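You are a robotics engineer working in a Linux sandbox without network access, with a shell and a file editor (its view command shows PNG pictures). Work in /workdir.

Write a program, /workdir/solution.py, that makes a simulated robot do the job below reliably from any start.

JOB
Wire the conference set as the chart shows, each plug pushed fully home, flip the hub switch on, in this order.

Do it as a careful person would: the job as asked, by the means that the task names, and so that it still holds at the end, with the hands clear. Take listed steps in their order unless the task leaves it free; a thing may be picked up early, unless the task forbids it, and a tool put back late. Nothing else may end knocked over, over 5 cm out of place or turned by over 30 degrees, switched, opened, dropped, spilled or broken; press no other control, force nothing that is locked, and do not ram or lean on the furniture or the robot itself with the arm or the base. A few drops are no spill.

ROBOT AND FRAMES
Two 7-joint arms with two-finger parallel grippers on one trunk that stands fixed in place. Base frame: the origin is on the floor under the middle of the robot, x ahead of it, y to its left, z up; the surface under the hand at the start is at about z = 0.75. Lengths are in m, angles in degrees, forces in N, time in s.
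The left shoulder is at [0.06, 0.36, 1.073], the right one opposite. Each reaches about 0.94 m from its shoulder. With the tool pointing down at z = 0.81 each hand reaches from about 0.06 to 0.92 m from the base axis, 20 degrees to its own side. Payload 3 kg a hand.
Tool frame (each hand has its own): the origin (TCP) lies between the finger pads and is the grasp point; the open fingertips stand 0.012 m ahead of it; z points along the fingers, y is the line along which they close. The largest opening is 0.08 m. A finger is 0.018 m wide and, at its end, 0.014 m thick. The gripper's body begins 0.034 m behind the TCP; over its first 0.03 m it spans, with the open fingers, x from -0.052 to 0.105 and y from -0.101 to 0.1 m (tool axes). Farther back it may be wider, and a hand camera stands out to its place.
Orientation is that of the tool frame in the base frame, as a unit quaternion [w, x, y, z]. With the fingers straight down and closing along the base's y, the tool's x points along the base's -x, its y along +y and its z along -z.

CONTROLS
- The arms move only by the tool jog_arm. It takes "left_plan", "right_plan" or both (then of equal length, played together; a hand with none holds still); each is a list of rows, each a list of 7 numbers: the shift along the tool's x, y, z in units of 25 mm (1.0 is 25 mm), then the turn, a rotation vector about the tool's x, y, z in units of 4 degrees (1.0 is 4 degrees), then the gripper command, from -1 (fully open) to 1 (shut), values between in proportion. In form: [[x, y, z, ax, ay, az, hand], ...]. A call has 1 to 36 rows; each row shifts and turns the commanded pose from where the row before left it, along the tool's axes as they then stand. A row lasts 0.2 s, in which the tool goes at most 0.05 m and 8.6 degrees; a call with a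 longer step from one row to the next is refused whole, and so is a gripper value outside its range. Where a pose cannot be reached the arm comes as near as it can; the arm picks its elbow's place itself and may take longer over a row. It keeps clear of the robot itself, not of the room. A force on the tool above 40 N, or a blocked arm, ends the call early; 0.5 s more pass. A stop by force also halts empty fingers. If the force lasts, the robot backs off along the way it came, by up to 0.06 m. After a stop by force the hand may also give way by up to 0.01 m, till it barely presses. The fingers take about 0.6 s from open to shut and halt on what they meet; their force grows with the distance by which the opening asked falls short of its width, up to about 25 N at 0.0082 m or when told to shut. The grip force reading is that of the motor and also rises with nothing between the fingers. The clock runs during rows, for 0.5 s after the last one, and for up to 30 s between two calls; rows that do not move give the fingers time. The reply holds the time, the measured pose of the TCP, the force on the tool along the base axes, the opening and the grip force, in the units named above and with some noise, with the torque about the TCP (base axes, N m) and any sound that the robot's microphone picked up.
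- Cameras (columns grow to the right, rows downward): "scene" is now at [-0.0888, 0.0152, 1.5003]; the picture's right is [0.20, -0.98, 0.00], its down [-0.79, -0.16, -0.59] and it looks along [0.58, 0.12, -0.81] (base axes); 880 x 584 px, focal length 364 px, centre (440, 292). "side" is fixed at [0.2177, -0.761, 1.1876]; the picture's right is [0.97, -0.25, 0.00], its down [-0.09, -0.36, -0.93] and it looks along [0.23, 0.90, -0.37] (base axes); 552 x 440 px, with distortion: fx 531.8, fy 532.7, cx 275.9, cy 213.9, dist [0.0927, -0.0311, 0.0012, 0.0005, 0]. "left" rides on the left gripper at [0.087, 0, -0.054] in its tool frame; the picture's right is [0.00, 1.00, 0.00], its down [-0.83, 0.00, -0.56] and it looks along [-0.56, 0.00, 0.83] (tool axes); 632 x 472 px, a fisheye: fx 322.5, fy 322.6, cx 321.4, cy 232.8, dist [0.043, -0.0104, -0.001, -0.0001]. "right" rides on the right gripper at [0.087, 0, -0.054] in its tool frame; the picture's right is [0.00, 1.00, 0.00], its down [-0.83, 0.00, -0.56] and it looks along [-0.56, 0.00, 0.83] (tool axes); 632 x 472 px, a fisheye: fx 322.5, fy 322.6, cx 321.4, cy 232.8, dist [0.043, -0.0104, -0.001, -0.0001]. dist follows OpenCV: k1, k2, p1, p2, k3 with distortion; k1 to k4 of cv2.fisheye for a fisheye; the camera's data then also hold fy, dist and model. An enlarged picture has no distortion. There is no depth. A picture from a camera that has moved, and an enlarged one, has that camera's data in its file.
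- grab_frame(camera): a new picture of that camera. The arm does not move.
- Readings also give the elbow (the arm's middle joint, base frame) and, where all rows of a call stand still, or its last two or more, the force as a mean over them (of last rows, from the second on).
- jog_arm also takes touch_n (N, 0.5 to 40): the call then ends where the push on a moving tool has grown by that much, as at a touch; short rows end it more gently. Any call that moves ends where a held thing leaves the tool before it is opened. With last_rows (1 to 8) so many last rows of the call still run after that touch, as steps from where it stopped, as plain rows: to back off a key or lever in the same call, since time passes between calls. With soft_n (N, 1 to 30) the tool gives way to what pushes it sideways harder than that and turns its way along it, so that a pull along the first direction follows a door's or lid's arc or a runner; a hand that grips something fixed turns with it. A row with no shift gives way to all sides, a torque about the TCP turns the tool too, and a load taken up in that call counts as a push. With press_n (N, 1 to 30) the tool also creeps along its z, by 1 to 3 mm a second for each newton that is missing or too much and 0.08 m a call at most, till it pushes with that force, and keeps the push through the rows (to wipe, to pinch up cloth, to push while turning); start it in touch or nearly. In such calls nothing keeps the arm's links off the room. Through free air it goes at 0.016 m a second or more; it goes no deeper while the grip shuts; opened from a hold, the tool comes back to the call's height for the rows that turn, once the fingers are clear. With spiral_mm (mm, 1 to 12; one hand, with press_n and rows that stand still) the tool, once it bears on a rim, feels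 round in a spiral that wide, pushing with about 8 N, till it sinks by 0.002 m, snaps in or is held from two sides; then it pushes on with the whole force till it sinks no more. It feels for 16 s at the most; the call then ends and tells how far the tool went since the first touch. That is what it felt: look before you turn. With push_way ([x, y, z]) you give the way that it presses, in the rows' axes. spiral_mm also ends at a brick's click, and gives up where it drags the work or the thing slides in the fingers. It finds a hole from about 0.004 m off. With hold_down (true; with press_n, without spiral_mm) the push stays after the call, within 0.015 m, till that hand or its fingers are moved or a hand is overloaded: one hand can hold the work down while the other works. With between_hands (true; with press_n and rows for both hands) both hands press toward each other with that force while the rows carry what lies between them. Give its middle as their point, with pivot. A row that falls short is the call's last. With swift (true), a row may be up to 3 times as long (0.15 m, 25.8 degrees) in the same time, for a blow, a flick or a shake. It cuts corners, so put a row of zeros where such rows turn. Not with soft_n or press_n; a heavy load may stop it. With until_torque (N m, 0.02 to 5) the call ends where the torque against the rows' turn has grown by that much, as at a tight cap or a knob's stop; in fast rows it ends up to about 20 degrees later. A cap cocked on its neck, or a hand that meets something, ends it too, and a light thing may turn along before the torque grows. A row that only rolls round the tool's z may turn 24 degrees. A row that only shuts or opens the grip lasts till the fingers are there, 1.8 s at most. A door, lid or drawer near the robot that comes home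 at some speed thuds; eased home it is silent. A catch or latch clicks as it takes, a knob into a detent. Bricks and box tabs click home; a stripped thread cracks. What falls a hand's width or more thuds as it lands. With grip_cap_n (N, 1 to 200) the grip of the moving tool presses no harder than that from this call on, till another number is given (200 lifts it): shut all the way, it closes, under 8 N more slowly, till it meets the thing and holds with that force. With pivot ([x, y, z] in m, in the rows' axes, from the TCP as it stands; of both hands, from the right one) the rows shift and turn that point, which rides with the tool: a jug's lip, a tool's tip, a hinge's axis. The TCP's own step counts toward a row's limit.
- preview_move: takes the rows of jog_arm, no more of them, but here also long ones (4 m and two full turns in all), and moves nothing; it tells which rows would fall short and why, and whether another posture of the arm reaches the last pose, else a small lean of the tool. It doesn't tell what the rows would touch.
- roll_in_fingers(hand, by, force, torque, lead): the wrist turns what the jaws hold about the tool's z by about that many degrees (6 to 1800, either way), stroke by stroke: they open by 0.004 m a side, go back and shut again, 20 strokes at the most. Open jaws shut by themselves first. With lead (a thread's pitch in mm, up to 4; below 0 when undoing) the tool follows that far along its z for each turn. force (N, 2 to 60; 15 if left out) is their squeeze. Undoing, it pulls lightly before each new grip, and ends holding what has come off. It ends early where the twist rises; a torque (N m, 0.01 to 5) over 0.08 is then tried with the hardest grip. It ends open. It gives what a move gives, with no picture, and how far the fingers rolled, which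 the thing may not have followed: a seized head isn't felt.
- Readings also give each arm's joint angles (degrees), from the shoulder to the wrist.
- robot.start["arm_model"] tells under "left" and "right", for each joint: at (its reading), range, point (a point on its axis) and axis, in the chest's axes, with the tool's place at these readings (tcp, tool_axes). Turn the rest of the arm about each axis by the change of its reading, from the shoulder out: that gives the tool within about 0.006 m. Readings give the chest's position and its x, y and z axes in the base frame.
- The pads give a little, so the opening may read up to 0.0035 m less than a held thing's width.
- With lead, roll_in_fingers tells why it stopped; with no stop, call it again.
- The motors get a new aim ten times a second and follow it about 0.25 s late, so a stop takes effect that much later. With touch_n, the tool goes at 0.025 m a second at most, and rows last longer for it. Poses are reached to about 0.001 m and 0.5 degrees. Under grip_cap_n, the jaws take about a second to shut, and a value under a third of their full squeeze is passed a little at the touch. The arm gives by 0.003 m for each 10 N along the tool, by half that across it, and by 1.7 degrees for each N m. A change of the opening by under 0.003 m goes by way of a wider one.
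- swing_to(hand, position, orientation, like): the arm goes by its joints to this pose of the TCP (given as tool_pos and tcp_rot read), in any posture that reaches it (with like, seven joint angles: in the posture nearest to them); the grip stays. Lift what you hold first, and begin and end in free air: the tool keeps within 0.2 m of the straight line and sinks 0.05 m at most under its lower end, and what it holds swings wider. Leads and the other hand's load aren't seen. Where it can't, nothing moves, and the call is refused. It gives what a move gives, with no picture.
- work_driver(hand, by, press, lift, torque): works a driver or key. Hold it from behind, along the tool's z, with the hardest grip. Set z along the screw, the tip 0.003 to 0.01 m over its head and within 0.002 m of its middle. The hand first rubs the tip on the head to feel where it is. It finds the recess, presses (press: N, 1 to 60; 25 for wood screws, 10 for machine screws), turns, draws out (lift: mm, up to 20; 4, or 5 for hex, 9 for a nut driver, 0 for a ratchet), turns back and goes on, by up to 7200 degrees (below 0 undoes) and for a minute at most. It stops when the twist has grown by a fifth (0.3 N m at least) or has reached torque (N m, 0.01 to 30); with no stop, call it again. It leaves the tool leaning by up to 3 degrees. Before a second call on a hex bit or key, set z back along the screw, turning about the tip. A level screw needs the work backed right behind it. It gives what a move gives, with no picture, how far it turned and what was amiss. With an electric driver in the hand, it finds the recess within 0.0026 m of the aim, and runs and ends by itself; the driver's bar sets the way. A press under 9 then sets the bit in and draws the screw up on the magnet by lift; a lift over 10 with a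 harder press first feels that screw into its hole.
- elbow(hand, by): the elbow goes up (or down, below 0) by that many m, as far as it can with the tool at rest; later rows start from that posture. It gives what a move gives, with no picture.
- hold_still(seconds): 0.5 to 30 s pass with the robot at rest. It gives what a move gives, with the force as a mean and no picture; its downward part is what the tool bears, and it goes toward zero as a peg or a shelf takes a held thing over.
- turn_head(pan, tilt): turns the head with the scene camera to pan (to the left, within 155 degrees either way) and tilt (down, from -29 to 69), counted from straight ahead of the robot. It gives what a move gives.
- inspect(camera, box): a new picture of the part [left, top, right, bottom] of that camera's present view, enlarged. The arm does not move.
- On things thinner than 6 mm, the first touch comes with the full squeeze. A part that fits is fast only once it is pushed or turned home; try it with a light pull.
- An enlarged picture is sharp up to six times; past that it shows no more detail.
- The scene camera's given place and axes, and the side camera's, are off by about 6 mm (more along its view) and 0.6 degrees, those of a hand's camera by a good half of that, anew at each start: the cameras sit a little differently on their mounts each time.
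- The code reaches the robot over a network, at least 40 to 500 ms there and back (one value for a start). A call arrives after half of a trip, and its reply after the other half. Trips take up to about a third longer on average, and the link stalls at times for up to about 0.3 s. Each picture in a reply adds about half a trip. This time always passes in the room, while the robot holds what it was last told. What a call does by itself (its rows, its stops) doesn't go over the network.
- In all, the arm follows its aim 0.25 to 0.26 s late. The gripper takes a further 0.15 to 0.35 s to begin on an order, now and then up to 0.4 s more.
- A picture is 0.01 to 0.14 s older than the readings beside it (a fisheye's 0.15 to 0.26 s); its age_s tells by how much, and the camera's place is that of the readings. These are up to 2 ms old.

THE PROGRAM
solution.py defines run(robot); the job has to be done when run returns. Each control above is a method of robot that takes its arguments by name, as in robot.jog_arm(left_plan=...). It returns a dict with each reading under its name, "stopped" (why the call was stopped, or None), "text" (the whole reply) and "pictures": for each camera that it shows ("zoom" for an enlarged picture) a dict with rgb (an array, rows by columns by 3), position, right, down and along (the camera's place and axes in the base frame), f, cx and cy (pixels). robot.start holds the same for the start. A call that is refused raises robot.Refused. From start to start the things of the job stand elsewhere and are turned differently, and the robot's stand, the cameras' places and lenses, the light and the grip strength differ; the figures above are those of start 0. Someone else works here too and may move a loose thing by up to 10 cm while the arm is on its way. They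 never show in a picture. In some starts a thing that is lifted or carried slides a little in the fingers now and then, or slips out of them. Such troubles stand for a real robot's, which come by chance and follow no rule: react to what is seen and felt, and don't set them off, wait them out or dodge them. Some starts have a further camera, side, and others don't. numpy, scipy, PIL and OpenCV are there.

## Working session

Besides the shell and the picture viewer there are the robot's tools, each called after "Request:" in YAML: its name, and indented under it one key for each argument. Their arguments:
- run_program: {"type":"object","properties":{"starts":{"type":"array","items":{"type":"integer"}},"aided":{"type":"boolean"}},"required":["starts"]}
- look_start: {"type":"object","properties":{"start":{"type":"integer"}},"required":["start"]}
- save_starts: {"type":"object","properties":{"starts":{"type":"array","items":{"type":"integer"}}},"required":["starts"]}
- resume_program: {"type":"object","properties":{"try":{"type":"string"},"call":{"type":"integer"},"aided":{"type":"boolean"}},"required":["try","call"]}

Start 0 reads:
clock: 0.0
left_tool_pos: [0.5796, 0.3777, 1.1348]
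left_tcp_rot: [0.0, 0.0, 1.0, 0.0]
left_wrist_force: [-0.4, -0.1, 0.6]
left_torque: [0.04, 0.0, -0.01]
left_opening: 0.0798
left_gripper_force: 0.1
left_joint angles: [-1.6, -7.1, -0.3, 117.2, 0.0, 69.8, -1.9]
left_elbow: [0.1016, 0.3622, 1.399]
right_tool_pos: [0.5076, -0.0891, 1.0891]
right_tcp_rot: [0.0, 0.0, 1.0, 0.0]
right_wrist_force: [-0.4, 0.5, 0.3]
right_torque: [-0.02, -0.01, 0.03]
right_opening: 0.08
right_gripper_force: 0.1
right_joint angles: [43.7, -5.0, -12.2, 121.6, -1.2, 63.3, 32.1]
right_elbow: [0.1116, -0.3343, 1.3943]
chest position: [0.0, 0.0, 1.073]
chest axes: [[1.0, 0.0, 0.0], [0.0, 1.0, 0.0], [0.0, 0.0, 1.0]]
head pan, tilt: [11.4, 53.9]
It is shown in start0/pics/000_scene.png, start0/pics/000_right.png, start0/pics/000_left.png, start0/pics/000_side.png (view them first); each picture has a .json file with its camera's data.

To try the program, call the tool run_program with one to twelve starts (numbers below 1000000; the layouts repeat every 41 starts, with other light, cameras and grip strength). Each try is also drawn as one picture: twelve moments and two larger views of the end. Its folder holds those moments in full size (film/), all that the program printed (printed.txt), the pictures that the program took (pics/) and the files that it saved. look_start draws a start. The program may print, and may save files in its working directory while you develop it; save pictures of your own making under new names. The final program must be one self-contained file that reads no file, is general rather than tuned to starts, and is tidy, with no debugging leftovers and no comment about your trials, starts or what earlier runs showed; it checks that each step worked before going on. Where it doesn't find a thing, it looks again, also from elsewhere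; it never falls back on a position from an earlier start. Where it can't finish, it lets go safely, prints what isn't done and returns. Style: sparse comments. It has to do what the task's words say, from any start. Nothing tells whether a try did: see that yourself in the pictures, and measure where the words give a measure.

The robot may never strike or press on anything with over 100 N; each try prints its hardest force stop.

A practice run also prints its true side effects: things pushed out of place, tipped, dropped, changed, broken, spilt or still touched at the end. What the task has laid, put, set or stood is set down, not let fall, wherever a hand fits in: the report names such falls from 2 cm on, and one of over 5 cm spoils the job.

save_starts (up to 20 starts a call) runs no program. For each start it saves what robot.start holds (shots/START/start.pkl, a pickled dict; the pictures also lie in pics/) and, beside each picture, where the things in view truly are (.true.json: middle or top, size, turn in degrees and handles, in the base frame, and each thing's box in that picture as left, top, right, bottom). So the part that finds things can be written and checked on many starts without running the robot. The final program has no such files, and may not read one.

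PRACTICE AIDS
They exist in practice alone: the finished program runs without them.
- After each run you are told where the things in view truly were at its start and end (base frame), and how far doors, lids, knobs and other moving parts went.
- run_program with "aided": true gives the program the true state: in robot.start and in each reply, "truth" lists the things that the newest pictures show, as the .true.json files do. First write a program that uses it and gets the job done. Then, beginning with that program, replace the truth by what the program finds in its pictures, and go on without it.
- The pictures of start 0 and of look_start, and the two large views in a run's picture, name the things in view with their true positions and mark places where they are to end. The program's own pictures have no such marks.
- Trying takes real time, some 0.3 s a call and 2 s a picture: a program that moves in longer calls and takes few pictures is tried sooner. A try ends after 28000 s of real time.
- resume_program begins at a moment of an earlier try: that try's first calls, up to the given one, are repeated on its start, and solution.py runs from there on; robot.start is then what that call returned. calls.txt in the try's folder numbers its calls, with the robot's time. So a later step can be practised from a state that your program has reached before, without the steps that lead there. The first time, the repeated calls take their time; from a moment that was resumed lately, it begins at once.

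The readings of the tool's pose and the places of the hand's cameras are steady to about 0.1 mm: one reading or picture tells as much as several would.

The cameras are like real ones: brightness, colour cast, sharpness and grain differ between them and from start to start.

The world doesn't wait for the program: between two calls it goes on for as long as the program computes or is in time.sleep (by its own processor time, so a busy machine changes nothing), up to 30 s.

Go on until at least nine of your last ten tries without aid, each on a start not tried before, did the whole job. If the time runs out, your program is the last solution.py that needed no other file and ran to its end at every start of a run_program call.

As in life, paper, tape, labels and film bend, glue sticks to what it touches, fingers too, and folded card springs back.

```bash
cd /workdir; ls -laR . | head -50; for f in start0/pics/*.json; do echo $f; cat $f; echo; done; nproc; free -g; python3 -V
```

```text
.:
total 16
drwxr-xr-x  4 agent agent 4096 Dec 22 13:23 .
drwxr-xr-x 22 root  root  4096 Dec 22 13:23 ..
drwxr-xr-x  2 agent agent 4096 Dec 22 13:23 pics
drwxr-xr-x  3 agent agent 4096 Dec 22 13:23 start0

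./pics:
total 8
drwxr-xr-x 2 agent agent 4096 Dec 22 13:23 .
drwxr-xr-x 4 agent agent 4096 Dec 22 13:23 ..

./start0:
total 12
drwxr-xr-x 3 agent agent 4096 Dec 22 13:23 .
drwxr-xr-x 4 agent agent 4096 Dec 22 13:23 ..
drwxr-xr-x 2 agent agent 4096 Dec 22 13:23 pics

./start0/pics:
total 1648
drwxr-xr-x 2 agent agent   4096 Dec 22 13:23 .
drwxr-xr-x 3 agent agent   4096 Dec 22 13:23 ..
-rw-r--r-- 1 agent agent    271 Jan  1  1970 000_left.json
-rw-r--r-- 1 agent agent 353918 Jan  1  1970 000_left.png
-rw-r--r-- 1 agent agent    269 Jan  1  1970 000_right.json
-rw-r--r-- 1 agent agent 373359 Jan  1  1970 000_right.png
-rw-r--r-- 1 agent agent    199 Jan  1  1970 000_scene.json
-rw-r--r-- 1 agent agent 613755 Jan  1  1970 000_scene.png
-rw-r--r-- 1 agent agent    276 Jan  1  1970 000_side.json
-rw-r--r-- 1 agent agent 311600 Jan  1  1970 000_side.png
start0/pics/000_left.json
{"position": [0.4935, 0.3784, 1.1881], "right": [0.0002, 1.0, 0.0003], "down": [0.8274, -0.0003, 0.5616], "along": [0.5616, 0.0001, -0.8274], "f": 322.5, "cx": 321.4, "cy": 232.8, "fy": 322.6, "dist": [0.043, -0.0104, -0.001, -0.0001], "model": "fisheye", "age_s": 0.178}
start0/pics/000_right.json
{"position": [0.4207, -0.0899, 1.1429], "right": [0.0, 1.0, 0.0006], "down": [0.8273, -0.0004, 0.5618], "along": [0.5618, 0.0005, -0.8273], "f": 322.5, "cx": 321.4, "cy": 232.8, "fy": 322.6, "dist": [0.043, -0.0104, -0.001, -0.0001], "model": "fisheye", "age_s": 0.234}
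start0/pics/000_scene.json
{"position": [-0.0888, 0.0152, 1.5003], "right": [0.1976, -0.9803, 0.0], "down": [-0.7918, -0.1596, -0.5895], "along": [0.5779, 0.1165, -0.8078], "f": 363.8, "cx": 440.0, "cy": 292.0, "age_s": 0.042}
start0/pics/000_side.json
{"position": [0.2177, -0.761, 1.1876], "right": [0.9676, -0.2523, 0.0], "down": [-0.0933, -0.3578, -0.9291], "along": [0.2344, 0.8991, -0.3698], "f": 531.8, "cx": 275.9, "cy": 213.9, "fy": 532.7, "dist": [0.0927, -0.0311, 0.0012, 0.0005, 0], "model": "radial", "age_s": 0.046}
2
               total        used        free      shared  buff/cache   available
Mem:               3           0           3           0           0           3
Swap:              0           0           0
Python 3.13.15
```

View /workdir/start0/pics/000_scene.png

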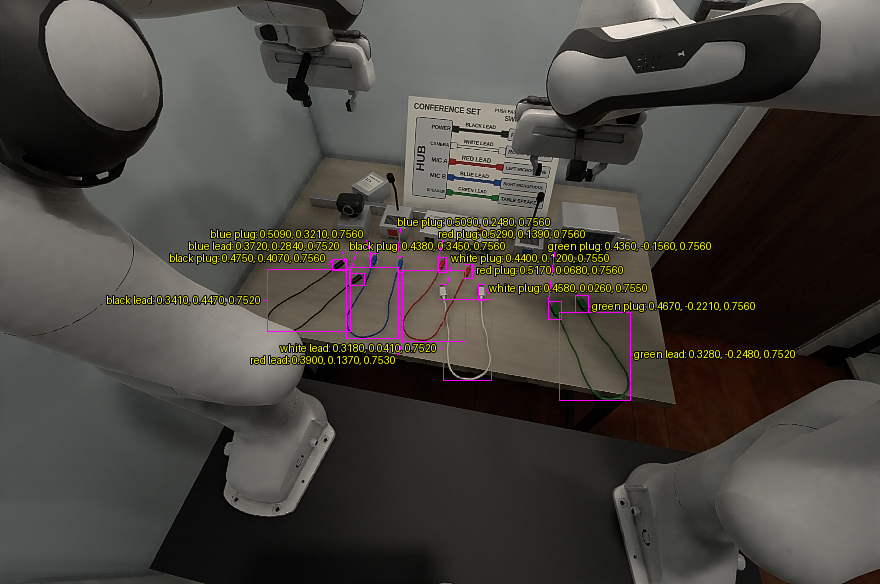

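View /workdir/start0/pics/000_right.png

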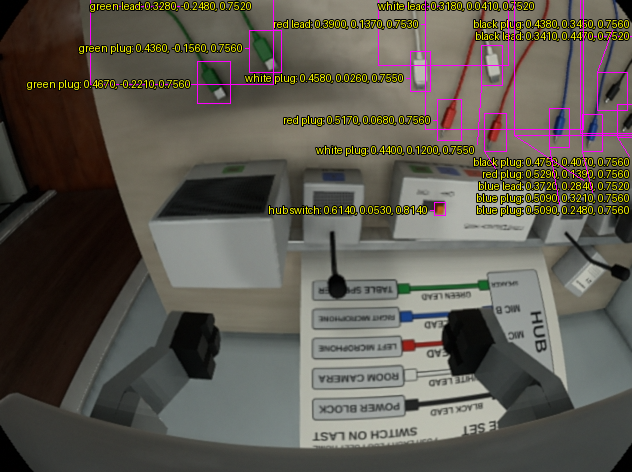

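View /workdir/start0/pics/000_left.png

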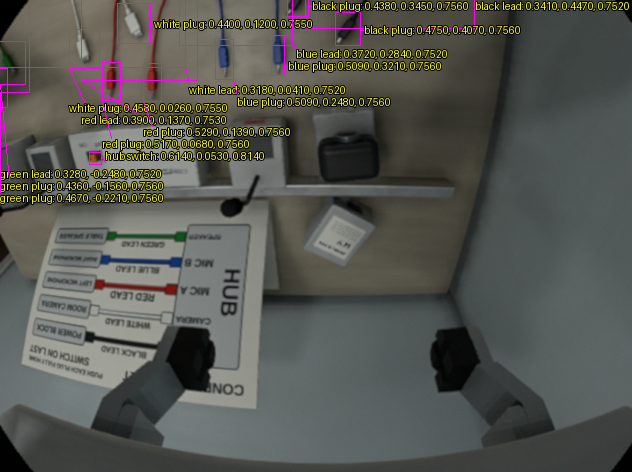

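View /workdir/start0/pics/000_side.png

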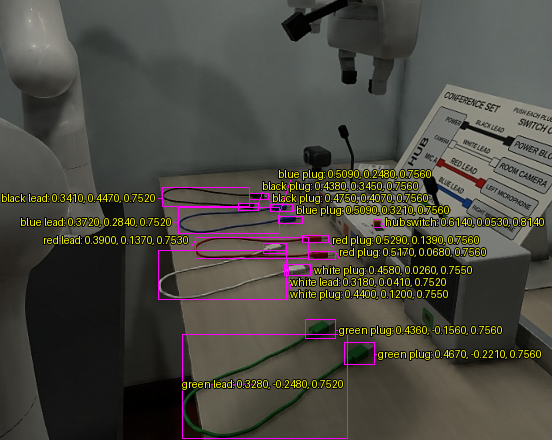

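Request:
save_starts:
  starts: [0,1,2,3,4,5,6,7,8,9,10,11,12,13,14,15,16,17,18,19]

```text
shots/0: start.pkl, pics/000_scene.true.json, pics/000_right.true.json, pics/000_left.true.json, pics/000_side.true.json
shots/1: start.pkl, pics/000_scene.true.json, pics/000_right.true.json, pics/000_left.true.json, pics/000_side.true.json
shots/2: start.pkl, pics/000_scene.true.json, pics/000_right.true.json, pics/000_left.true.json, pics/000_side.true.json
shots/3: start.pkl, pics/000_scene.true.json, pics/000_right.true.json, pics/000_left.true.json, pics/000_side.true.json
shots/4: start.pkl, pics/000_scene.true.json, pics/000_right.true.json, pics/000_left.true.json, pics/000_side.true.json
shots/5: start.pkl, pics/000_scene.true.json, pics/000_right.true.json, pics/000_left.true.json, pics/000_side.true.json
shots/6: start.pkl, pics/000_scene.true.json, pics/000_right.true.json, pics/000_left.true.json, pics/000_side.true.json
shots/7: start.pkl, pics/000_scene.true.json, pics/000_right.true.json, pics/000_left.true.json, pics/000_side.true.json
shots/8: start.pkl, pics/000_scene.true.json, pics/000_right.true.json, pics/000_left.true.json, pics/000_side.true.json
shots/9: start.pkl, pics/000_scene.true.json, pics/000_right.true.json, pics/000_left.true.json, pics/000_side.true.json
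shots/10: start.pkl, pics/000_scene.true.json, pics/000_right.true.json, pics/000_left.true.json, pics/000_side.true.json
shots/11: start.pkl, pics/000_scene.true.json, pics/000_right.true.json, pics/000_left.true.json, pics/000_side.true.json
shots/12: start.pkl, pics/000_scene.true.json, pics/000_right.true.json, pics/000_left.true.json, pics/000_side.true.json
shots/13: start.pkl, pics/000_scene.true.json, pics/000_right.true.json, pics/000_left.true.json, pics/000_side.true.json
shots/14: start.pkl, pics/000_scene.true.json, pics/000_right.true.json, pics/000_left.true.json, pics/000_side.true.json
shots/15: start.pkl, pics/000_scene.true.json, pics/000_right.true.json, pics/000_left.true.json, pics/000_side.true.json
shots/16: start.pkl, pics/000_scene.true.json, pics/000_right.true.json, pics/000_left.true.json, pics/000_side.true.json
shots/17: start.pkl, pics/000_scene.true.json, pics/000_right.true.json, pics/000_left.true.json, pics/000_side.true.json
shots/18: start.pkl, pics/000_scene.true.json, pics/000_right.true.json, pics/000_left.true.json, pics/000_side.true.json
shots/19: start.pkl, pics/000_scene.true.json, pics/000_right.true.json, pics/000_left.true.json, pics/000_side.true.json
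```

```bash
cd /workdir; ls shots/0 shots/0/pics; cat shots/0/pics/000_scene.true.json; echo; cat shots/0/pics/000_right.true.json; echo; python3 -c "
import pickle
s=pickle.load(open('shots/0/start.pkl','rb'))
for k,v in s.items():
    if k=='pictures':
        for c,p in v.items(): print(c,{a:(b if a!='rgb' else b.shape) for a,b in p.items()})
    else: print(k,repr(v))
"; pip list 2>/dev/null
```

```text
shots/0:
pics
start.pkl

shots/0/pics:
000_left.json
000_left.png
000_left.true.json
000_right.json
000_right.png
000_right.true.json
000_scene.json
000_scene.png
000_scene.true.json
000_side.json
000_side.png
000_side.true.json
{"time_s": 0.0, "things": [{"name": "black lead", "centre": [0.341, 0.447, 0.752], "corners": [[0.256, 0.464, 0.752], [0.42, 0.356, 0.756], [0.457, 0.418, 0.756], [0.291, 0.52, 0.752]], "top_z": 0.756, "box": [267, 269, 350, 331]}, {"name": "black plug", "centre": [0.475, 0.407, 0.756], "size": [0.012, 0.012, 0.046], "yaw": -121.0, "tilt": 90, "foot_top_z": [0.75, 0.762], "box": [332, 259, 346, 270]}, {"name": "black plug", "centre": [0.438, 0.345, 0.756], "size": [0.012, 0.012, 0.046], "yaw": -121.0, "tilt": 90, "foot_top_z": [0.75, 0.762], "box": [349, 273, 364, 285]}, {"name": "white lead", "centre": [0.318, 0.041, 0.752], "corners": [[0.229, 0.053, 0.751], [0.248, -0.01, 0.752], [0.437, 0.023, 0.755], [0.42, 0.113, 0.755]], "top_z": 0.755, "box": [443, 299, 491, 380]}, {"name": "white plug", "centre": [0.44, 0.12, 0.755], "size": [0.017, 0.01, 0.046], "yaw": -71.0, "tilt": 90, "foot_top_z": [0.75, 0.76], "box": [439, 284, 447, 299]}, {"name": "white plug", "centre": [0.458, 0.026, 0.755], "size": [0.017, 0.01, 0.046], "yaw": -82.0, "tilt": 90, "foot_top_z": [0.75, 0.76], "box": [478, 284, 485, 300]}, {"name": "red lead", "centre": [0.39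, 0.137, 0.753], "corners": [[0.303, 0.128, 0.753], [0.494, 0.074, 0.756], [0.506, 0.143, 0.756], [0.316, 0.189, 0.752]], "top_z": 0.756, "box": [402, 270, 465, 341]}, {"name": "red plug", "centre": [0.529, 0.139, 0.756], "size": [0.012, 0.012, 0.051], "yaw": -99.0, "tilt": 90, "foot_top_z": [0.75, 0.762], "box": [438, 257, 446, 272]}, {"name": "red plug", "centre": [0.517, 0.068, 0.756], "size": [0.012, 0.012, 0.051], "yaw": -103.0, "tilt": 90, "foot_top_z": [0.75, 0.762], "box": [463, 264, 472, 278]}, {"name": "blue lead", "centre": [0.372, 0.284, 0.752], "corners": [[0.293, 0.318, 0.752], [0.297, 0.248, 0.752], [0.486, 0.248, 0.756], [0.486, 0.32, 0.756]], "top_z": 0.756, "box": [346, 267, 398, 338]}, {"name": "blue plug", "centre": [0.509, 0.321, 0.756], "size": [0.012, 0.012, 0.051], "yaw": -90.0, "tilt": 90, "foot_top_z": [0.75, 0.762], "box": [370, 253, 377, 267]}, {"name": "blue plug", "centre": [0.509, 0.248, 0.756], "size": [0.012, 0.012, 0.051], "yaw": -90.0, "tilt": 90, "foot_top_z": [0.75, 0.762], "box": [397, 256, 403, 272]}, {"name": "green lead", "centre": [0.328, -0.248, 0.752], "corners": [[0.239, -0.25, 0.752], [0.268, -0.31, 0.752], [0.447, -0.231, 0.756], [0.415, -0.166, 0.756]], "top_z": 0.756, "box": [559, 312, 630, 400]}, {"name": "green plug", "centre": [0.436, -0.156, 0.756], "size": [0.016, 0.013, 0.05], "yaw": -64.0, "tilt": 90, "foot_top_z": [0.75, 0.763], "box": [548, 301, 561, 319]}, {"name": "green plug", "centre": [0.467, -0.221, 0.756], "size": [0.016, 0.013, 0.05], "yaw": -64.0, "tilt": 90, "foot_top_z": [0.75, 0.763], "box": [575, 295, 588, 312]}, {"name": "hub switch", "centre": [0.614, 0.053, 0.814], "handles": [[0.614, 0.053, 0.815]], "moves": "slides", "axis": [-0.04, -1.0, 0.0], "now": 0.0, "shut_open": [0.0, 0.012]}]}
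{"time_s": 0.0, "things": [{"name": "black lead", "centre": [0.341, 0.447, 0.752], "corners": [[0.256, 0.464, 0.752], [0.42, 0.356, 0.756], [0.457, 0.418, 0.756], [0.291, 0.52, 0.752]], "top_z": 0.756, "box": [580, -31, 692, 133]}, {"name": "black plug", "centre": [0.475, 0.407, 0.756], "size": [0.012, 0.012, 0.046], "yaw": -121.0, "tilt": 90, "foot_top_z": [0.75, 0.762], "box": [617, 104, 642, 137]}, {"name": "black plug", "centre": [0.438, 0.345, 0.756], "size": [0.012, 0.012, 0.046], "yaw": -121.0, "tilt": 90, "foot_top_z": [0.75, 0.762], "box": [597, 72, 627, 110]}, {"name": "white lead", "centre": [0.318, 0.041, 0.752], "corners": [[0.229, 0.053, 0.751], [0.248, -0.01, 0.752], [0.437, 0.023, 0.755], [0.42, 0.113, 0.755]], "top_z": 0.755, "box": [378, -121, 508, 65]}, {"name": "white plug", "centre": [0.44, 0.12, 0.755], "size": [0.017, 0.01, 0.046], "yaw": -71.0, "tilt": 90, "foot_top_z": [0.75, 0.76], "box": [481, 45, 502, 85]}, {"name": "white plug", "centre": [0.458, 0.026, 0.755], "size": [0.017, 0.01, 0.046], "yaw": -82.0, "tilt": 90, "foot_top_z": [0.75, 0.76], "box": [410, 51, 430, 91]}, {"name": "red lead", "centre": [0.39, 0.137, 0.753], "corners": [[0.303, 0.128, 0.753], [0.494, 0.074, 0.756], [0.506, 0.143, 0.756], [0.316, 0.189, 0.752]], "top_z": 0.756, "box": [425, -62, 583, 129]}, {"name": "red plug", "centre": [0.529, 0.139, 0.756], "size": [0.012, 0.012, 0.051], "yaw": -99.0, "tilt": 90, "foot_top_z": [0.75, 0.762], "box": [484, 113, 506, 151]}, {"name": "red plug", "centre": [0.517, 0.068, 0.756], "size": [0.012, 0.012, 0.051], "yaw": -103.0, "tilt": 90, "foot_top_z": [0.75, 0.762], "box": [437, 99, 461, 140]}, {"name": "blue lead", "centre": [0.372, 0.284, 0.752], "corners": [[0.293, 0.318, 0.752], [0.297, 0.248, 0.752], [0.486, 0.248, 0.756], [0.486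, 0.32, 0.756]], "top_z": 0.756, "box": [514, -56, 653, 135]}, {"name": "blue plug", "centre": [0.509, 0.321, 0.756], "size": [0.012, 0.012, 0.051], "yaw": -90.0, "tilt": 90, "foot_top_z": [0.75, 0.762], "box": [582, 114, 602, 151]}, {"name": "blue plug", "centre": [0.509, 0.248, 0.756], "size": [0.012, 0.012, 0.051], "yaw": -90.0, "tilt": 90, "foot_top_z": [0.75, 0.762], "box": [549, 108, 569, 147]}, {"name": "green lead", "centre": [0.328, -0.248, 0.752], "corners": [[0.239, -0.25, 0.752], [0.268, -0.31, 0.752], [0.447, -0.231, 0.756], [0.415, -0.166, 0.756]], "top_z": 0.756, "box": [90, -112, 273, 84]}, {"name": "green plug", "centre": [0.436, -0.156, 0.756], "size": [0.016, 0.013, 0.05], "yaw": -64.0, "tilt": 90, "foot_top_z": [0.75, 0.763], "box": [249, 30, 281, 72]}, {"name": "green plug", "centre": [0.467, -0.221, 0.756], "size": [0.016, 0.013, 0.05], "yaw": -64.0, "tilt": 90, "foot_top_z": [0.75, 0.763], "box": [197, 61, 230, 103]}, {"name": "hub switch", "centre": [0.614, 0.053, 0.814], "handles": [[0.614, 0.053, 0.815]], "moves": "slides", "axis": [-0.04, -1.0, 0.0], "now": 0.0, "shut_open": [0.0, 0.012], "box": [434, 202, 445, 215]}]}
stopped None
text 'clock: 0.0\nleft_tool_pos: [0.5796, 0.3777, 1.1348]\nleft_tcp_rot: [0.0, 0.0, 1.0, 0.0]\nleft_wrist_force: [-0.4, -0.1, 0.6]\nleft_torque: [0.04, 0.0, -0.01]\nleft_opening: 0.0798\nleft_gripper_force: 0.1\nleft_joint angles: [-1.6, -7.1, -0.3, 117.2, 0.0, 69.8, -1.9]\nleft_elbow: [0.1016, 0.3622, 1.399]\nright_tool_pos: [0.5076, -0.0891, 1.0891]\nright_tcp_rot: [0.0, 0.0, 1.0, 0.0]\nright_wrist_force: [-0.4, 0.5, 0.3]\nright_torque: [-0.02, -0.01, 0.03]\nright_opening: 0.08\nright_gripper_force: 0.1\nright_joint angles: [43.7, -5.0, -12.2, 121.6, -1.2, 63.3, 32.1]\nright_elbow: [0.1116, -0.3343, 1.3943]\nchest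 position: [0.0, 0.0, 1.073]\nchest axes: [[1.0, 0.0, 0.0], [0.0, 1.0, 0.0], [0.0, 0.0, 1.0]]\nhead pan, tilt: [11.4, 53.9]'
clock 0.0
left_tool_pos [0.5796, 0.3777, 1.1348]
left_tcp_rot [0.0, 0.0, 1.0, 0.0]
left_wrist_force [-0.4, -0.1, 0.6]
left_torque [0.04, 0.0, -0.01]
left_opening 0.0798
left_gripper_force 0.1
left_joint angles [-1.6, -7.1, -0.3, 117.2, 0.0, 69.8, -1.9]
left_elbow [0.1016, 0.3622, 1.399]
right_tool_pos [0.5076, -0.0891, 1.0891]
right_tcp_rot [0.0, 0.0, 1.0, 0.0]
right_wrist_force [-0.4, 0.5, 0.3]
right_torque [-0.02, -0.01, 0.03]
right_opening 0.08
right_gripper_force 0.1
right_joint angles [43.7, -5.0, -12.2, 121.6, -1.2, 63.3, 32.1]
right_elbow [0.1116, -0.3343, 1.3943]
chest position [0.0, 0.0, 1.073]
chest axes [[1.0, 0.0, 0.0], [0.0, 1.0, 0.0], [0.0, 0.0, 1.0]]
head pan, tilt [11.4, 53.9]
scene {'position': array([-0.0888,  0.0152,  1.5003]), 'right': array([ 0.1976, -0.9803,  0.    ]), 'down': array([-0.7918, -0.1596, -0.5895]), 'along': array([ 0.5779,  0.1165, -0.8078]), 'f': 363.8, 'cx': 440.0, 'cy': 292.0, 'age_s': 0.042, 'rgb': (584, 880, 3)}
right {'position': array([ 0.4207, -0.0899,  1.1429]), 'right': array([0.e+00, 1.e+00, 6.e-04]), 'down': array([ 8.273e-01, -4.000e-04,  5.618e-01]), 'along': array([ 5.618e-01,  5.000e-04, -8.273e-01]), 'f': 322.5, 'cx': 321.4, 'cy': 232.8, 'fy': 322.6, 'dist': array([ 0.043 , -0.0104, -0.001 , -0.0001]), 'model': 'fisheye', 'age_s': 0.234, 'rgb': (472, 632, 3)}
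left {'position': array([0.4935, 0.3784, 1.1881]), 'right': array([2.e-04, 1.e+00, 3.e-04]), 'down': array([ 8.274e-01, -3.000e-04,  5.616e-01]), 'along': array([ 5.616e-01,  1.000e-04, -8.274e-01]), 'f': 322.5, 'cx': 321.4, 'cy': 232.8, 'fy': 322.6, 'dist': array([ 0.043 , -0.0104, -0.001 , -0.0001]), 'model': 'fisheye', 'age_s': 0.178, 'rgb': (472, 632, 3)}
side {'position': array([ 0.2177, -0.761 ,  1.1876]), 'right': array([ 0.9676, -0.2523,  0.    ]), 'down': array([-0.0933, -0.3578, -0.9291]), 'along': array([ 0.2344,  0.8991, -0.3698]), 'f': 531.8, 'cx': 275.9, 'cy': 213.9, 'fy': 532.7, 'dist': array([ 0.0927, -0.0311,  0.0012,  0.0005,  0.    ]), 'model': 'radial', 'age_s': 0.046, 'rgb': (440, 552, 3)}
arm_model {'left': {'at': [-1.65, -7.07, -0.27, 117.24, -0.04, 69.83, -1.91], 'range': [[-164.0, 164.0], [-99.0, 99.0], [-164.0, 164.0], [6.0, 174.0], [-164.0, 164.0], [-33.0, 179.0], [-209.0, 119.0]], 'point': [[0.06, 0.36, 0.0], [0.06, 0.36, 0.0], [0.0211, 0.3589, 0.3136], [0.103, 0.3616, 0.3237], [0.4917, 0.3746, 0.2688], [0.4917, 0.3746, 0.2688], [0.5796, 0.3776, 0.1618]], 'axis': [[0.0, 0.0, -1.0], [-0.0288, 0.9996, 0.0], [0.1229, 0.0035, -0.9924], [-0.0335, 0.9994, -0.0006], [-0.9382, -0.0313, 0.3448], [-0.0333, 0.9994, 0.0], [0.0, 0.0, 1.0]], 'slides': [False, False, False, False, False, False, False], 'tcp': [0.5796, 0.3776, 0.0618], 'tool_axes': [[-1.0, 0.0, 0.0], [0.0, 1.0, 0.0], [0.0, 0.0, -1.0]]}, 'right': {'at': [43.71, -5.03, -12.21, 121.61, -1.18, 63.3, 32.06], 'range': [[-164.0, 164.0], [-99.0, 99.0], [-164.0, 164.0], [6.0, 174.0], [-164.0, 164.0], [-33.0, 179.0], [-209.0, 119.0]], 'point': [[0.06, -0.36, 0.0], [0.06, -0.36, 0.0], [0.04, -0.3792, 0.3148], [0.1101, -0.3363, 0.3219], [0.4331, -0.1358, 0.2231], [0.4331, -0.1358, 0.2231], [0.5077, -0.0891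, 0.1161]], 'axis': [[0.0, 0.0, 1.0], [-0.691, 0.7229, 0.0], [-0.0634, -0.0606, 0.9961], [-0.5231, 0.8521, 0.0186], [0.7571, 0.4745, -0.4491], [-0.531, 0.8474, 0.0002], [0.0, 0.0003, -1.0]], 'slides': [False, False, False, False, False, False, False], 'tcp': [0.5077, -0.0891, 0.0161], 'tool_axes': [[-1.0, -0.0003, 0.0], [-0.0003, 1.0, 0.0003], [0.0, 0.0003, -1.0]]}}
```

```bash
cd /workdir; mkdir -p v; cat > mont.py <<'E'
import sys
from PIL import Image
def mont(files,out,cols,box=None,scale=1):
    ims=[Image.open(f).convert('RGB') if isinstance(f,str) else Image.fromarray(f) for f in files]
    if box: ims=[i.crop(box) for i in ims]
    if scale!=1: ims=[i.resize((int(i.width*scale),int(i.height*scale)),Image.LANCZOS) for i in ims]
    w=max(i.width for i in ims);h=max(i.height for i in ims)
    rows=(len(ims)+cols-1)//cols
    M=Image.new('RGB',(w*cols,h*rows))
    for k,i in enumerate(ims): M.paste(i,((k%cols)*w,(k//cols)*h))
    M.save(out)
E
python3 -c "
from mont import mont
mont([f'shots/{i}/pics/000_scene.png' for i in range(0,6)],'v/a.png',2)
"
```

```text
(no output)
```

View /workdir/v/a.png

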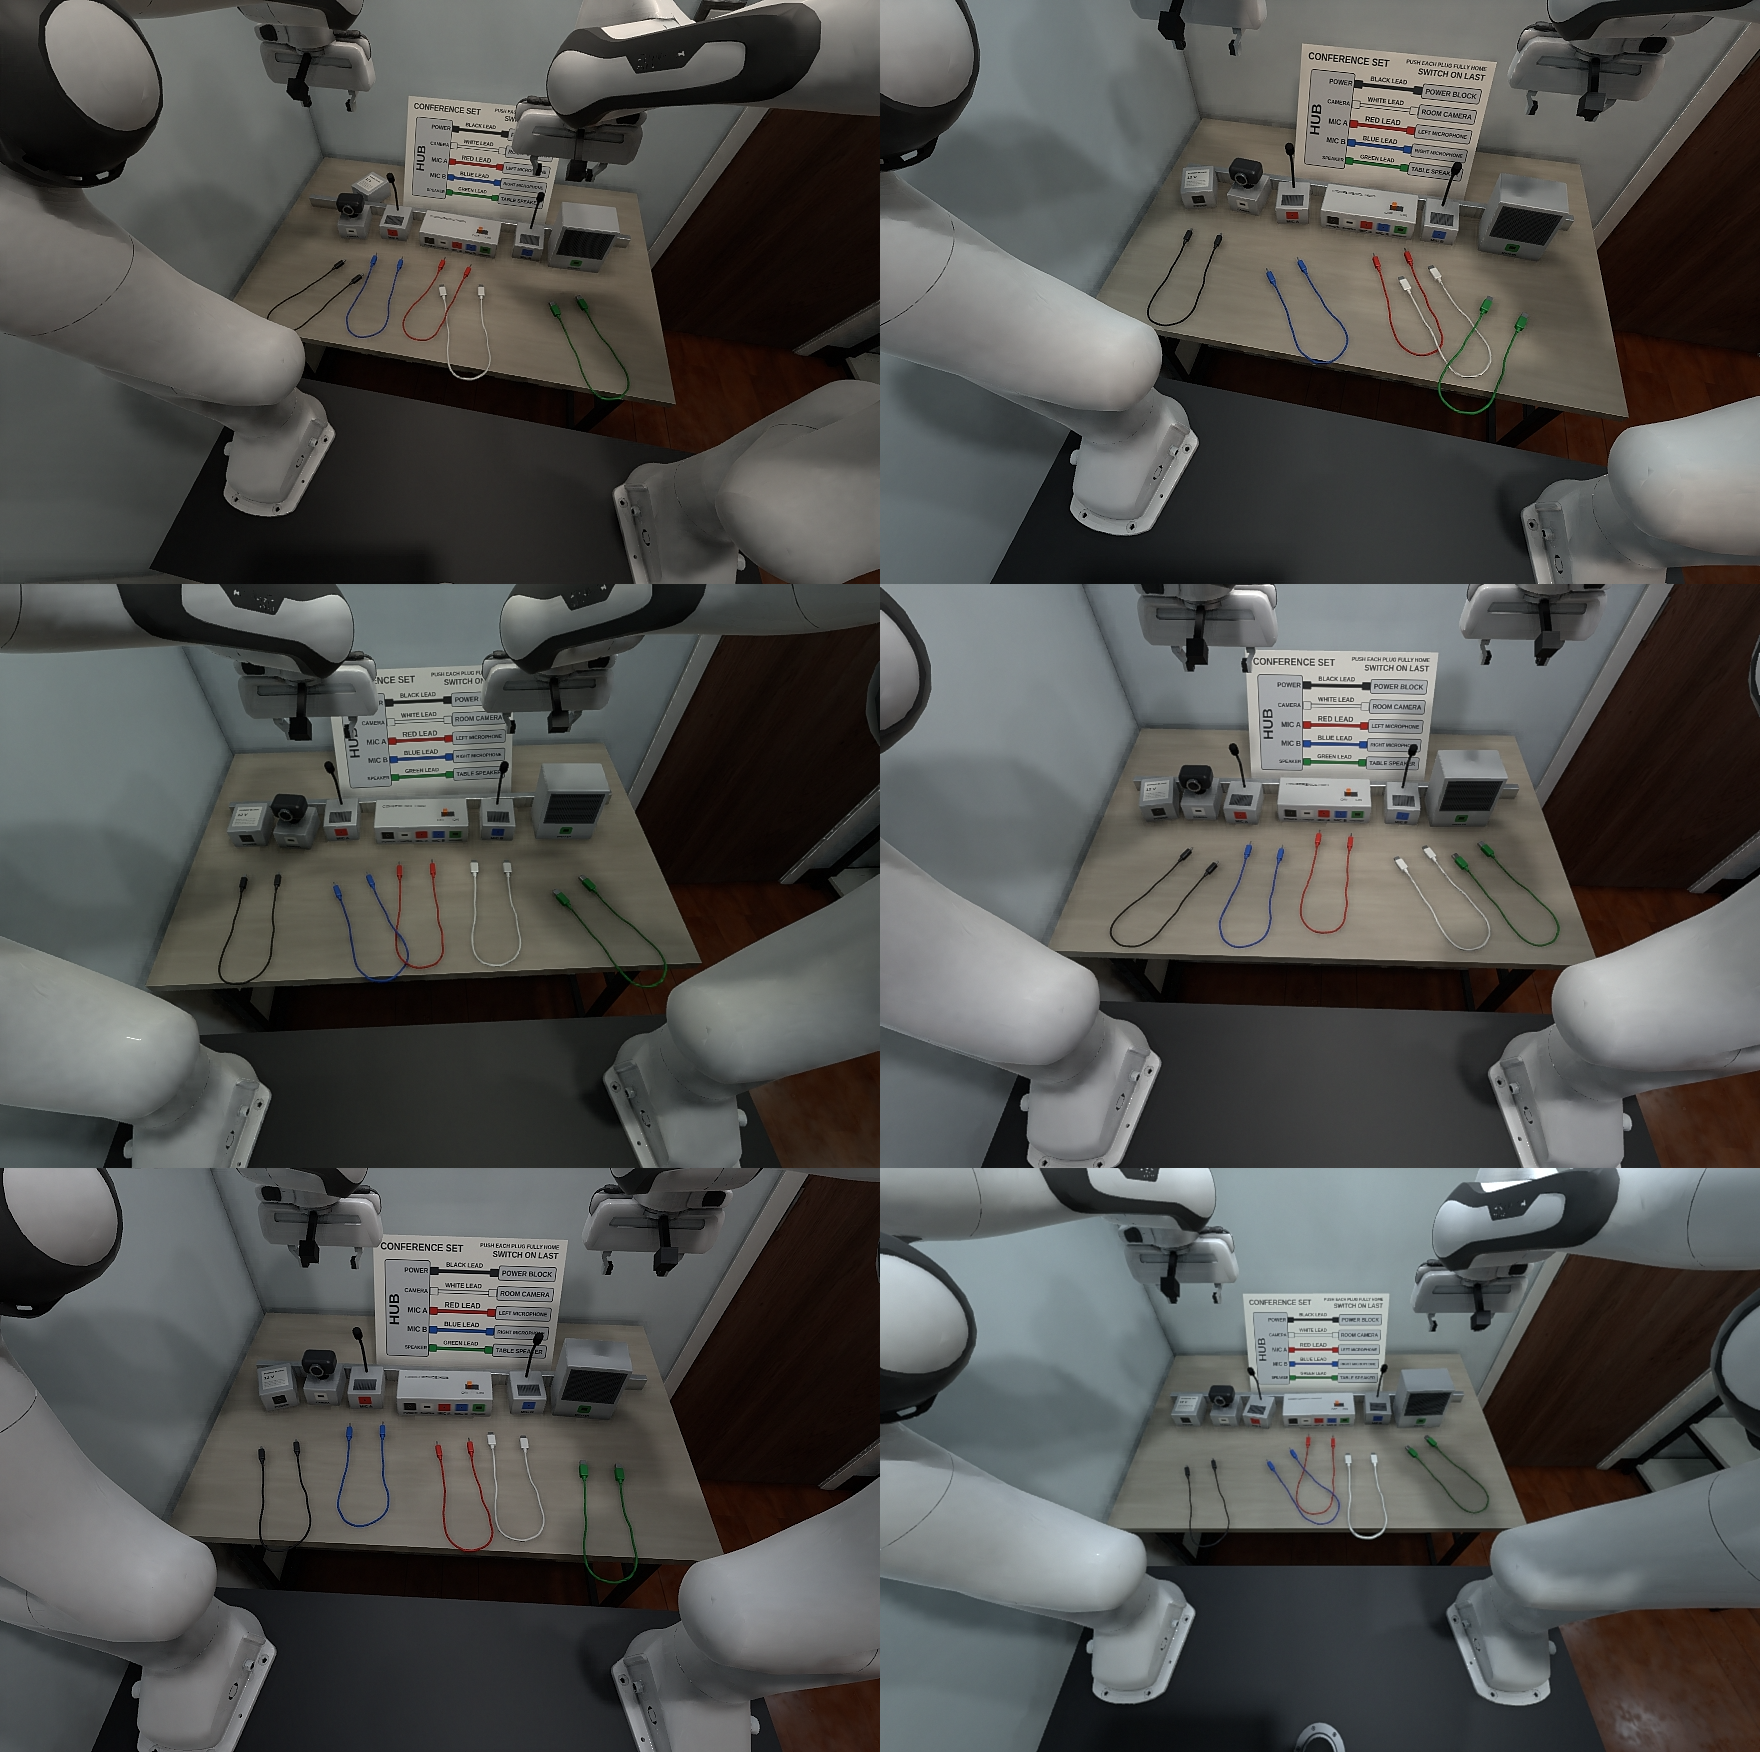

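```bash
cd /workdir; cat > ortho.py <<'E'
import numpy as np, cv2, pickle, json
def proj(p,P):
    d=np.asarray(P,float)-p['position']
    x=d@p['right'];y=d@p['down'];z=d@p['along']
    fy=p.get('fy',p['f'])
    if p.get('model')=='fisheye':
        r=np.hypot(x,y)+1e-12;th=np.arctan2(r,z);k=p['dist']
        td=th*(1+k[0]*th**2+k[1]*th**4+k[2]*th**6+k[3]*th**8)
        return np.stack([p['cx']+p['f']*td*x/r,p['cy']+fy*td*y/r],-1)
    a=x/z;b=y/z
    if p.get('model')=='radial':
        k=p['dist'];r2=a*a+b*b;s=1+k[0]*r2+k[1]*r2*r2+k[4]*r2**3
        a,b=a*s+2*k[2]*a*b+k[3]*(r2+2*a*a),b*s+k[2]*(r2+2*b*b)+2*k[3]*a*b
    return np.stack([p['cx']+p['f']*a,p['cy']+fy*b],-1)
def ortho(p,z=0.756,x0=0.15,x1=0.9,y0=-0.55,y1=0.65,res=0.002):
    xs=np.arange(x1,x0,-res);ys=np.arange(y1,y0,-res)
    X,Y=np.meshgrid(xs,ys,indexing='ij')
    uv=proj(p,np.stack([X,Y,np.full_like(X,z)],-1)).astype(np.float32)
    return cv2.remap(p['rgb'],uv[...,0],uv[...,1],cv2.INTER_CUBIC)
E
python3 -c "
from ortho import *
from mont import mont
ims=[]
for i in range(20):
    s=pickle.load(open(f'shots/{i}/start.pkl','rb'))
    o=ortho(s['pictures']['scene'],res=0.0025)
    cv2.putText(o,str(i),(5,20),0,0.7,(255,255,0),2)
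    ims.append(o)
    t=json.load(open(f'shots/{i}/pics/000_scene.true.json'))['things']
    print(i,list(s['pictures']),s['pictures']['scene']['rgb'].shape,s['pictures']['scene']['f'],s['pictures']['left']['rgb'].shape,s['pictures']['left']['f'],s['pictures']['left'].get('model'),s['chest position'],[ (x['centre'],x['axis']) for x in t if 'switch' in x['name']], set(x['name'] for x in t if 'plug' not in x['name'] and 'lead' not in x['name']))
mont(ims,'v/a.png',4)
"
```

```text
0 ['scene', 'right', 'left', 'side'] (584, 880, 3) 363.8 (472, 632, 3) 322.5 fisheye [0.0, 0.0, 1.073] [([0.614, 0.053, 0.814], [-0.04, -1.0, 0.0])] {'hub switch'}
1 ['scene', 'right', 'left', 'side'] (584, 880, 3) 435.0 (472, 632, 3) 322.5 fisheye [-0.0001, 0.0001, 1.0732] [([0.62, 0.003, 0.814], [0.01, -1.0, 0.0])] {'hub switch'}
2 ['scene', 'right', 'left', 'side'] (584, 880, 3) 431.1 (472, 632, 3) 322.5 fisheye [0.0001, 0.0001, 1.0729] [([0.611, -0.038, 0.814], [-0.02, -1.0, 0.0])] {'hub switch'}
3 ['scene', 'right', 'left', 'side'] (584, 880, 3) 435.7 (472, 632, 3) 322.5 fisheye [-0.0002, 0.0001, 1.0729] [([0.629, -0.041, 0.814], [0.0, -1.0, 0.0])] {'hub switch'}
4 ['scene', 'right', 'left', 'side'] (584, 880, 3) 438.7 (472, 632, 3) 322.5 fisheye [-0.0, -0.0, 1.073] [([0.613, -0.033, 0.814], [0.03, -1.0, 0.0])] {'hub switch'}
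5 ['scene', 'right', 'left', 'side'] (584, 880, 3) 332.9 (472, 632, 3) 322.5 fisheye [0.0, 0.0001, 1.073] [([0.617, -0.048, 0.814], [0.02, -1.0, 0.0])] {'hub switch'}
6 ['scene', 'right', 'left', 'side'] (584, 880, 3) 455.5 (472, 632, 3) 322.5 fisheye [0.0001, 0.0001, 1.0731] [([0.61, 0.058, 0.814], [-0.11, -0.99, 0.0])] {'hub switch'}
7 ['scene', 'right', 'left', 'side'] (584, 880, 3) 394.7 (472, 632, 3) 322.5 fisheye [-0.0001, 0.0, 1.0729] [([0.613, -0.033, 0.814], [0.04, -1.0, 0.0])] {'hub switch'}
8 ['scene', 'right', 'left', 'side'] (584, 880, 3) 453.6 (472, 632, 3) 322.5 fisheye [0.0, -0.0001, 1.0731] [([0.617, -0.033, 0.814], [-0.03, -1.0, 0.0])] {'hub switch'}
9 ['scene', 'right', 'left', 'side'] (584, 880, 3) 401.7 (472, 632, 3) 322.5 fisheye [0.0002, 0.0002, 1.073] [([0.629, -0.041, 0.814], [0.0, -1.0, 0.0])] {'hub switch'}
10 ['scene', 'right', 'left', 'side'] (584, 880, 3) 396.6 (472, 632, 3) 322.5 fisheye [-0.0, -0.0001, 1.0729] [([0.623, -0.035, 0.814], [0.06, -1.0, 0.0])] {'hub switch'}
11 ['scene', 'right', 'left', 'side'] (584, 880, 3) 338.8 (472, 632, 3) 322.5 fisheye [-0.0002, 0.0001, 1.0729] [([0.629, -0.041, 0.814], [0.0, -1.0, 0.0])] {'hub switch'}
12 ['scene', 'right', 'left', 'side'] (584, 880, 3) 410.1 (472, 632, 3) 322.5 fisheye [0.0001, 0.0, 1.0729] [([0.617, -0.042, 0.814], [-0.04, -1.0, 0.0])] {'hub switch'}
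13 ['scene', 'right', 'left', 'side'] (584, 880, 3) 437.6 (472, 632, 3) 322.5 fisheye [-0.0001, 0.0001, 1.073] [([0.626, -0.034, 0.814], [0.04, -1.0, 0.0])] {'hub switch'}
14 ['scene', 'right', 'left', 'side'] (584, 880, 3) 435.4 (472, 632, 3) 322.5 fisheye [0.0001, -0.0001, 1.0729] [([0.623, -0.038, 0.814], [0.06, -1.0, 0.0])] {'hub switch'}
15 ['scene', 'right', 'left', 'side'] (584, 880, 3) 338.7 (472, 632, 3) 322.5 fisheye [0.0001, 0.0, 1.0729] [([0.614, -0.039, 0.814], [-0.04, -1.0, 0.0])] {'hub switch'}
16 ['scene', 'right', 'left', 'side'] (584, 880, 3) 451.2 (472, 632, 3) 322.5 fisheye [-0.0001, -0.0, 1.0731] [([0.611, -0.038, 0.814], [-0.08, -1.0, 0.0])] {'hub switch'}
17 ['scene', 'right', 'left', 'side'] (584, 880, 3) 360.2 (472, 632, 3) 322.5 fisheye [0.0002, -0.0, 1.073] [([0.614, -0.038, 0.814], [-0.03, -1.0, 0.0])] {'hub switch'}
18 ['scene', 'right', 'left', 'side'] (584, 880, 3) 416.0 (472, 632, 3) 322.5 fisheye [-0.0001, -0.0001, 1.073] [([0.629, -0.041, 0.814], [0.0, -1.0, 0.0])] {'hub switch'}
19 ['scene', 'right', 'left', 'side'] (584, 880, 3) 336.7 (472, 632, 3) 322.5 fisheye [-0.0001, -0.0002, 1.0731] [([0.606, -0.042, 0.814], [-0.01, -1.0, 0.0])] {'hub switch'}
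```

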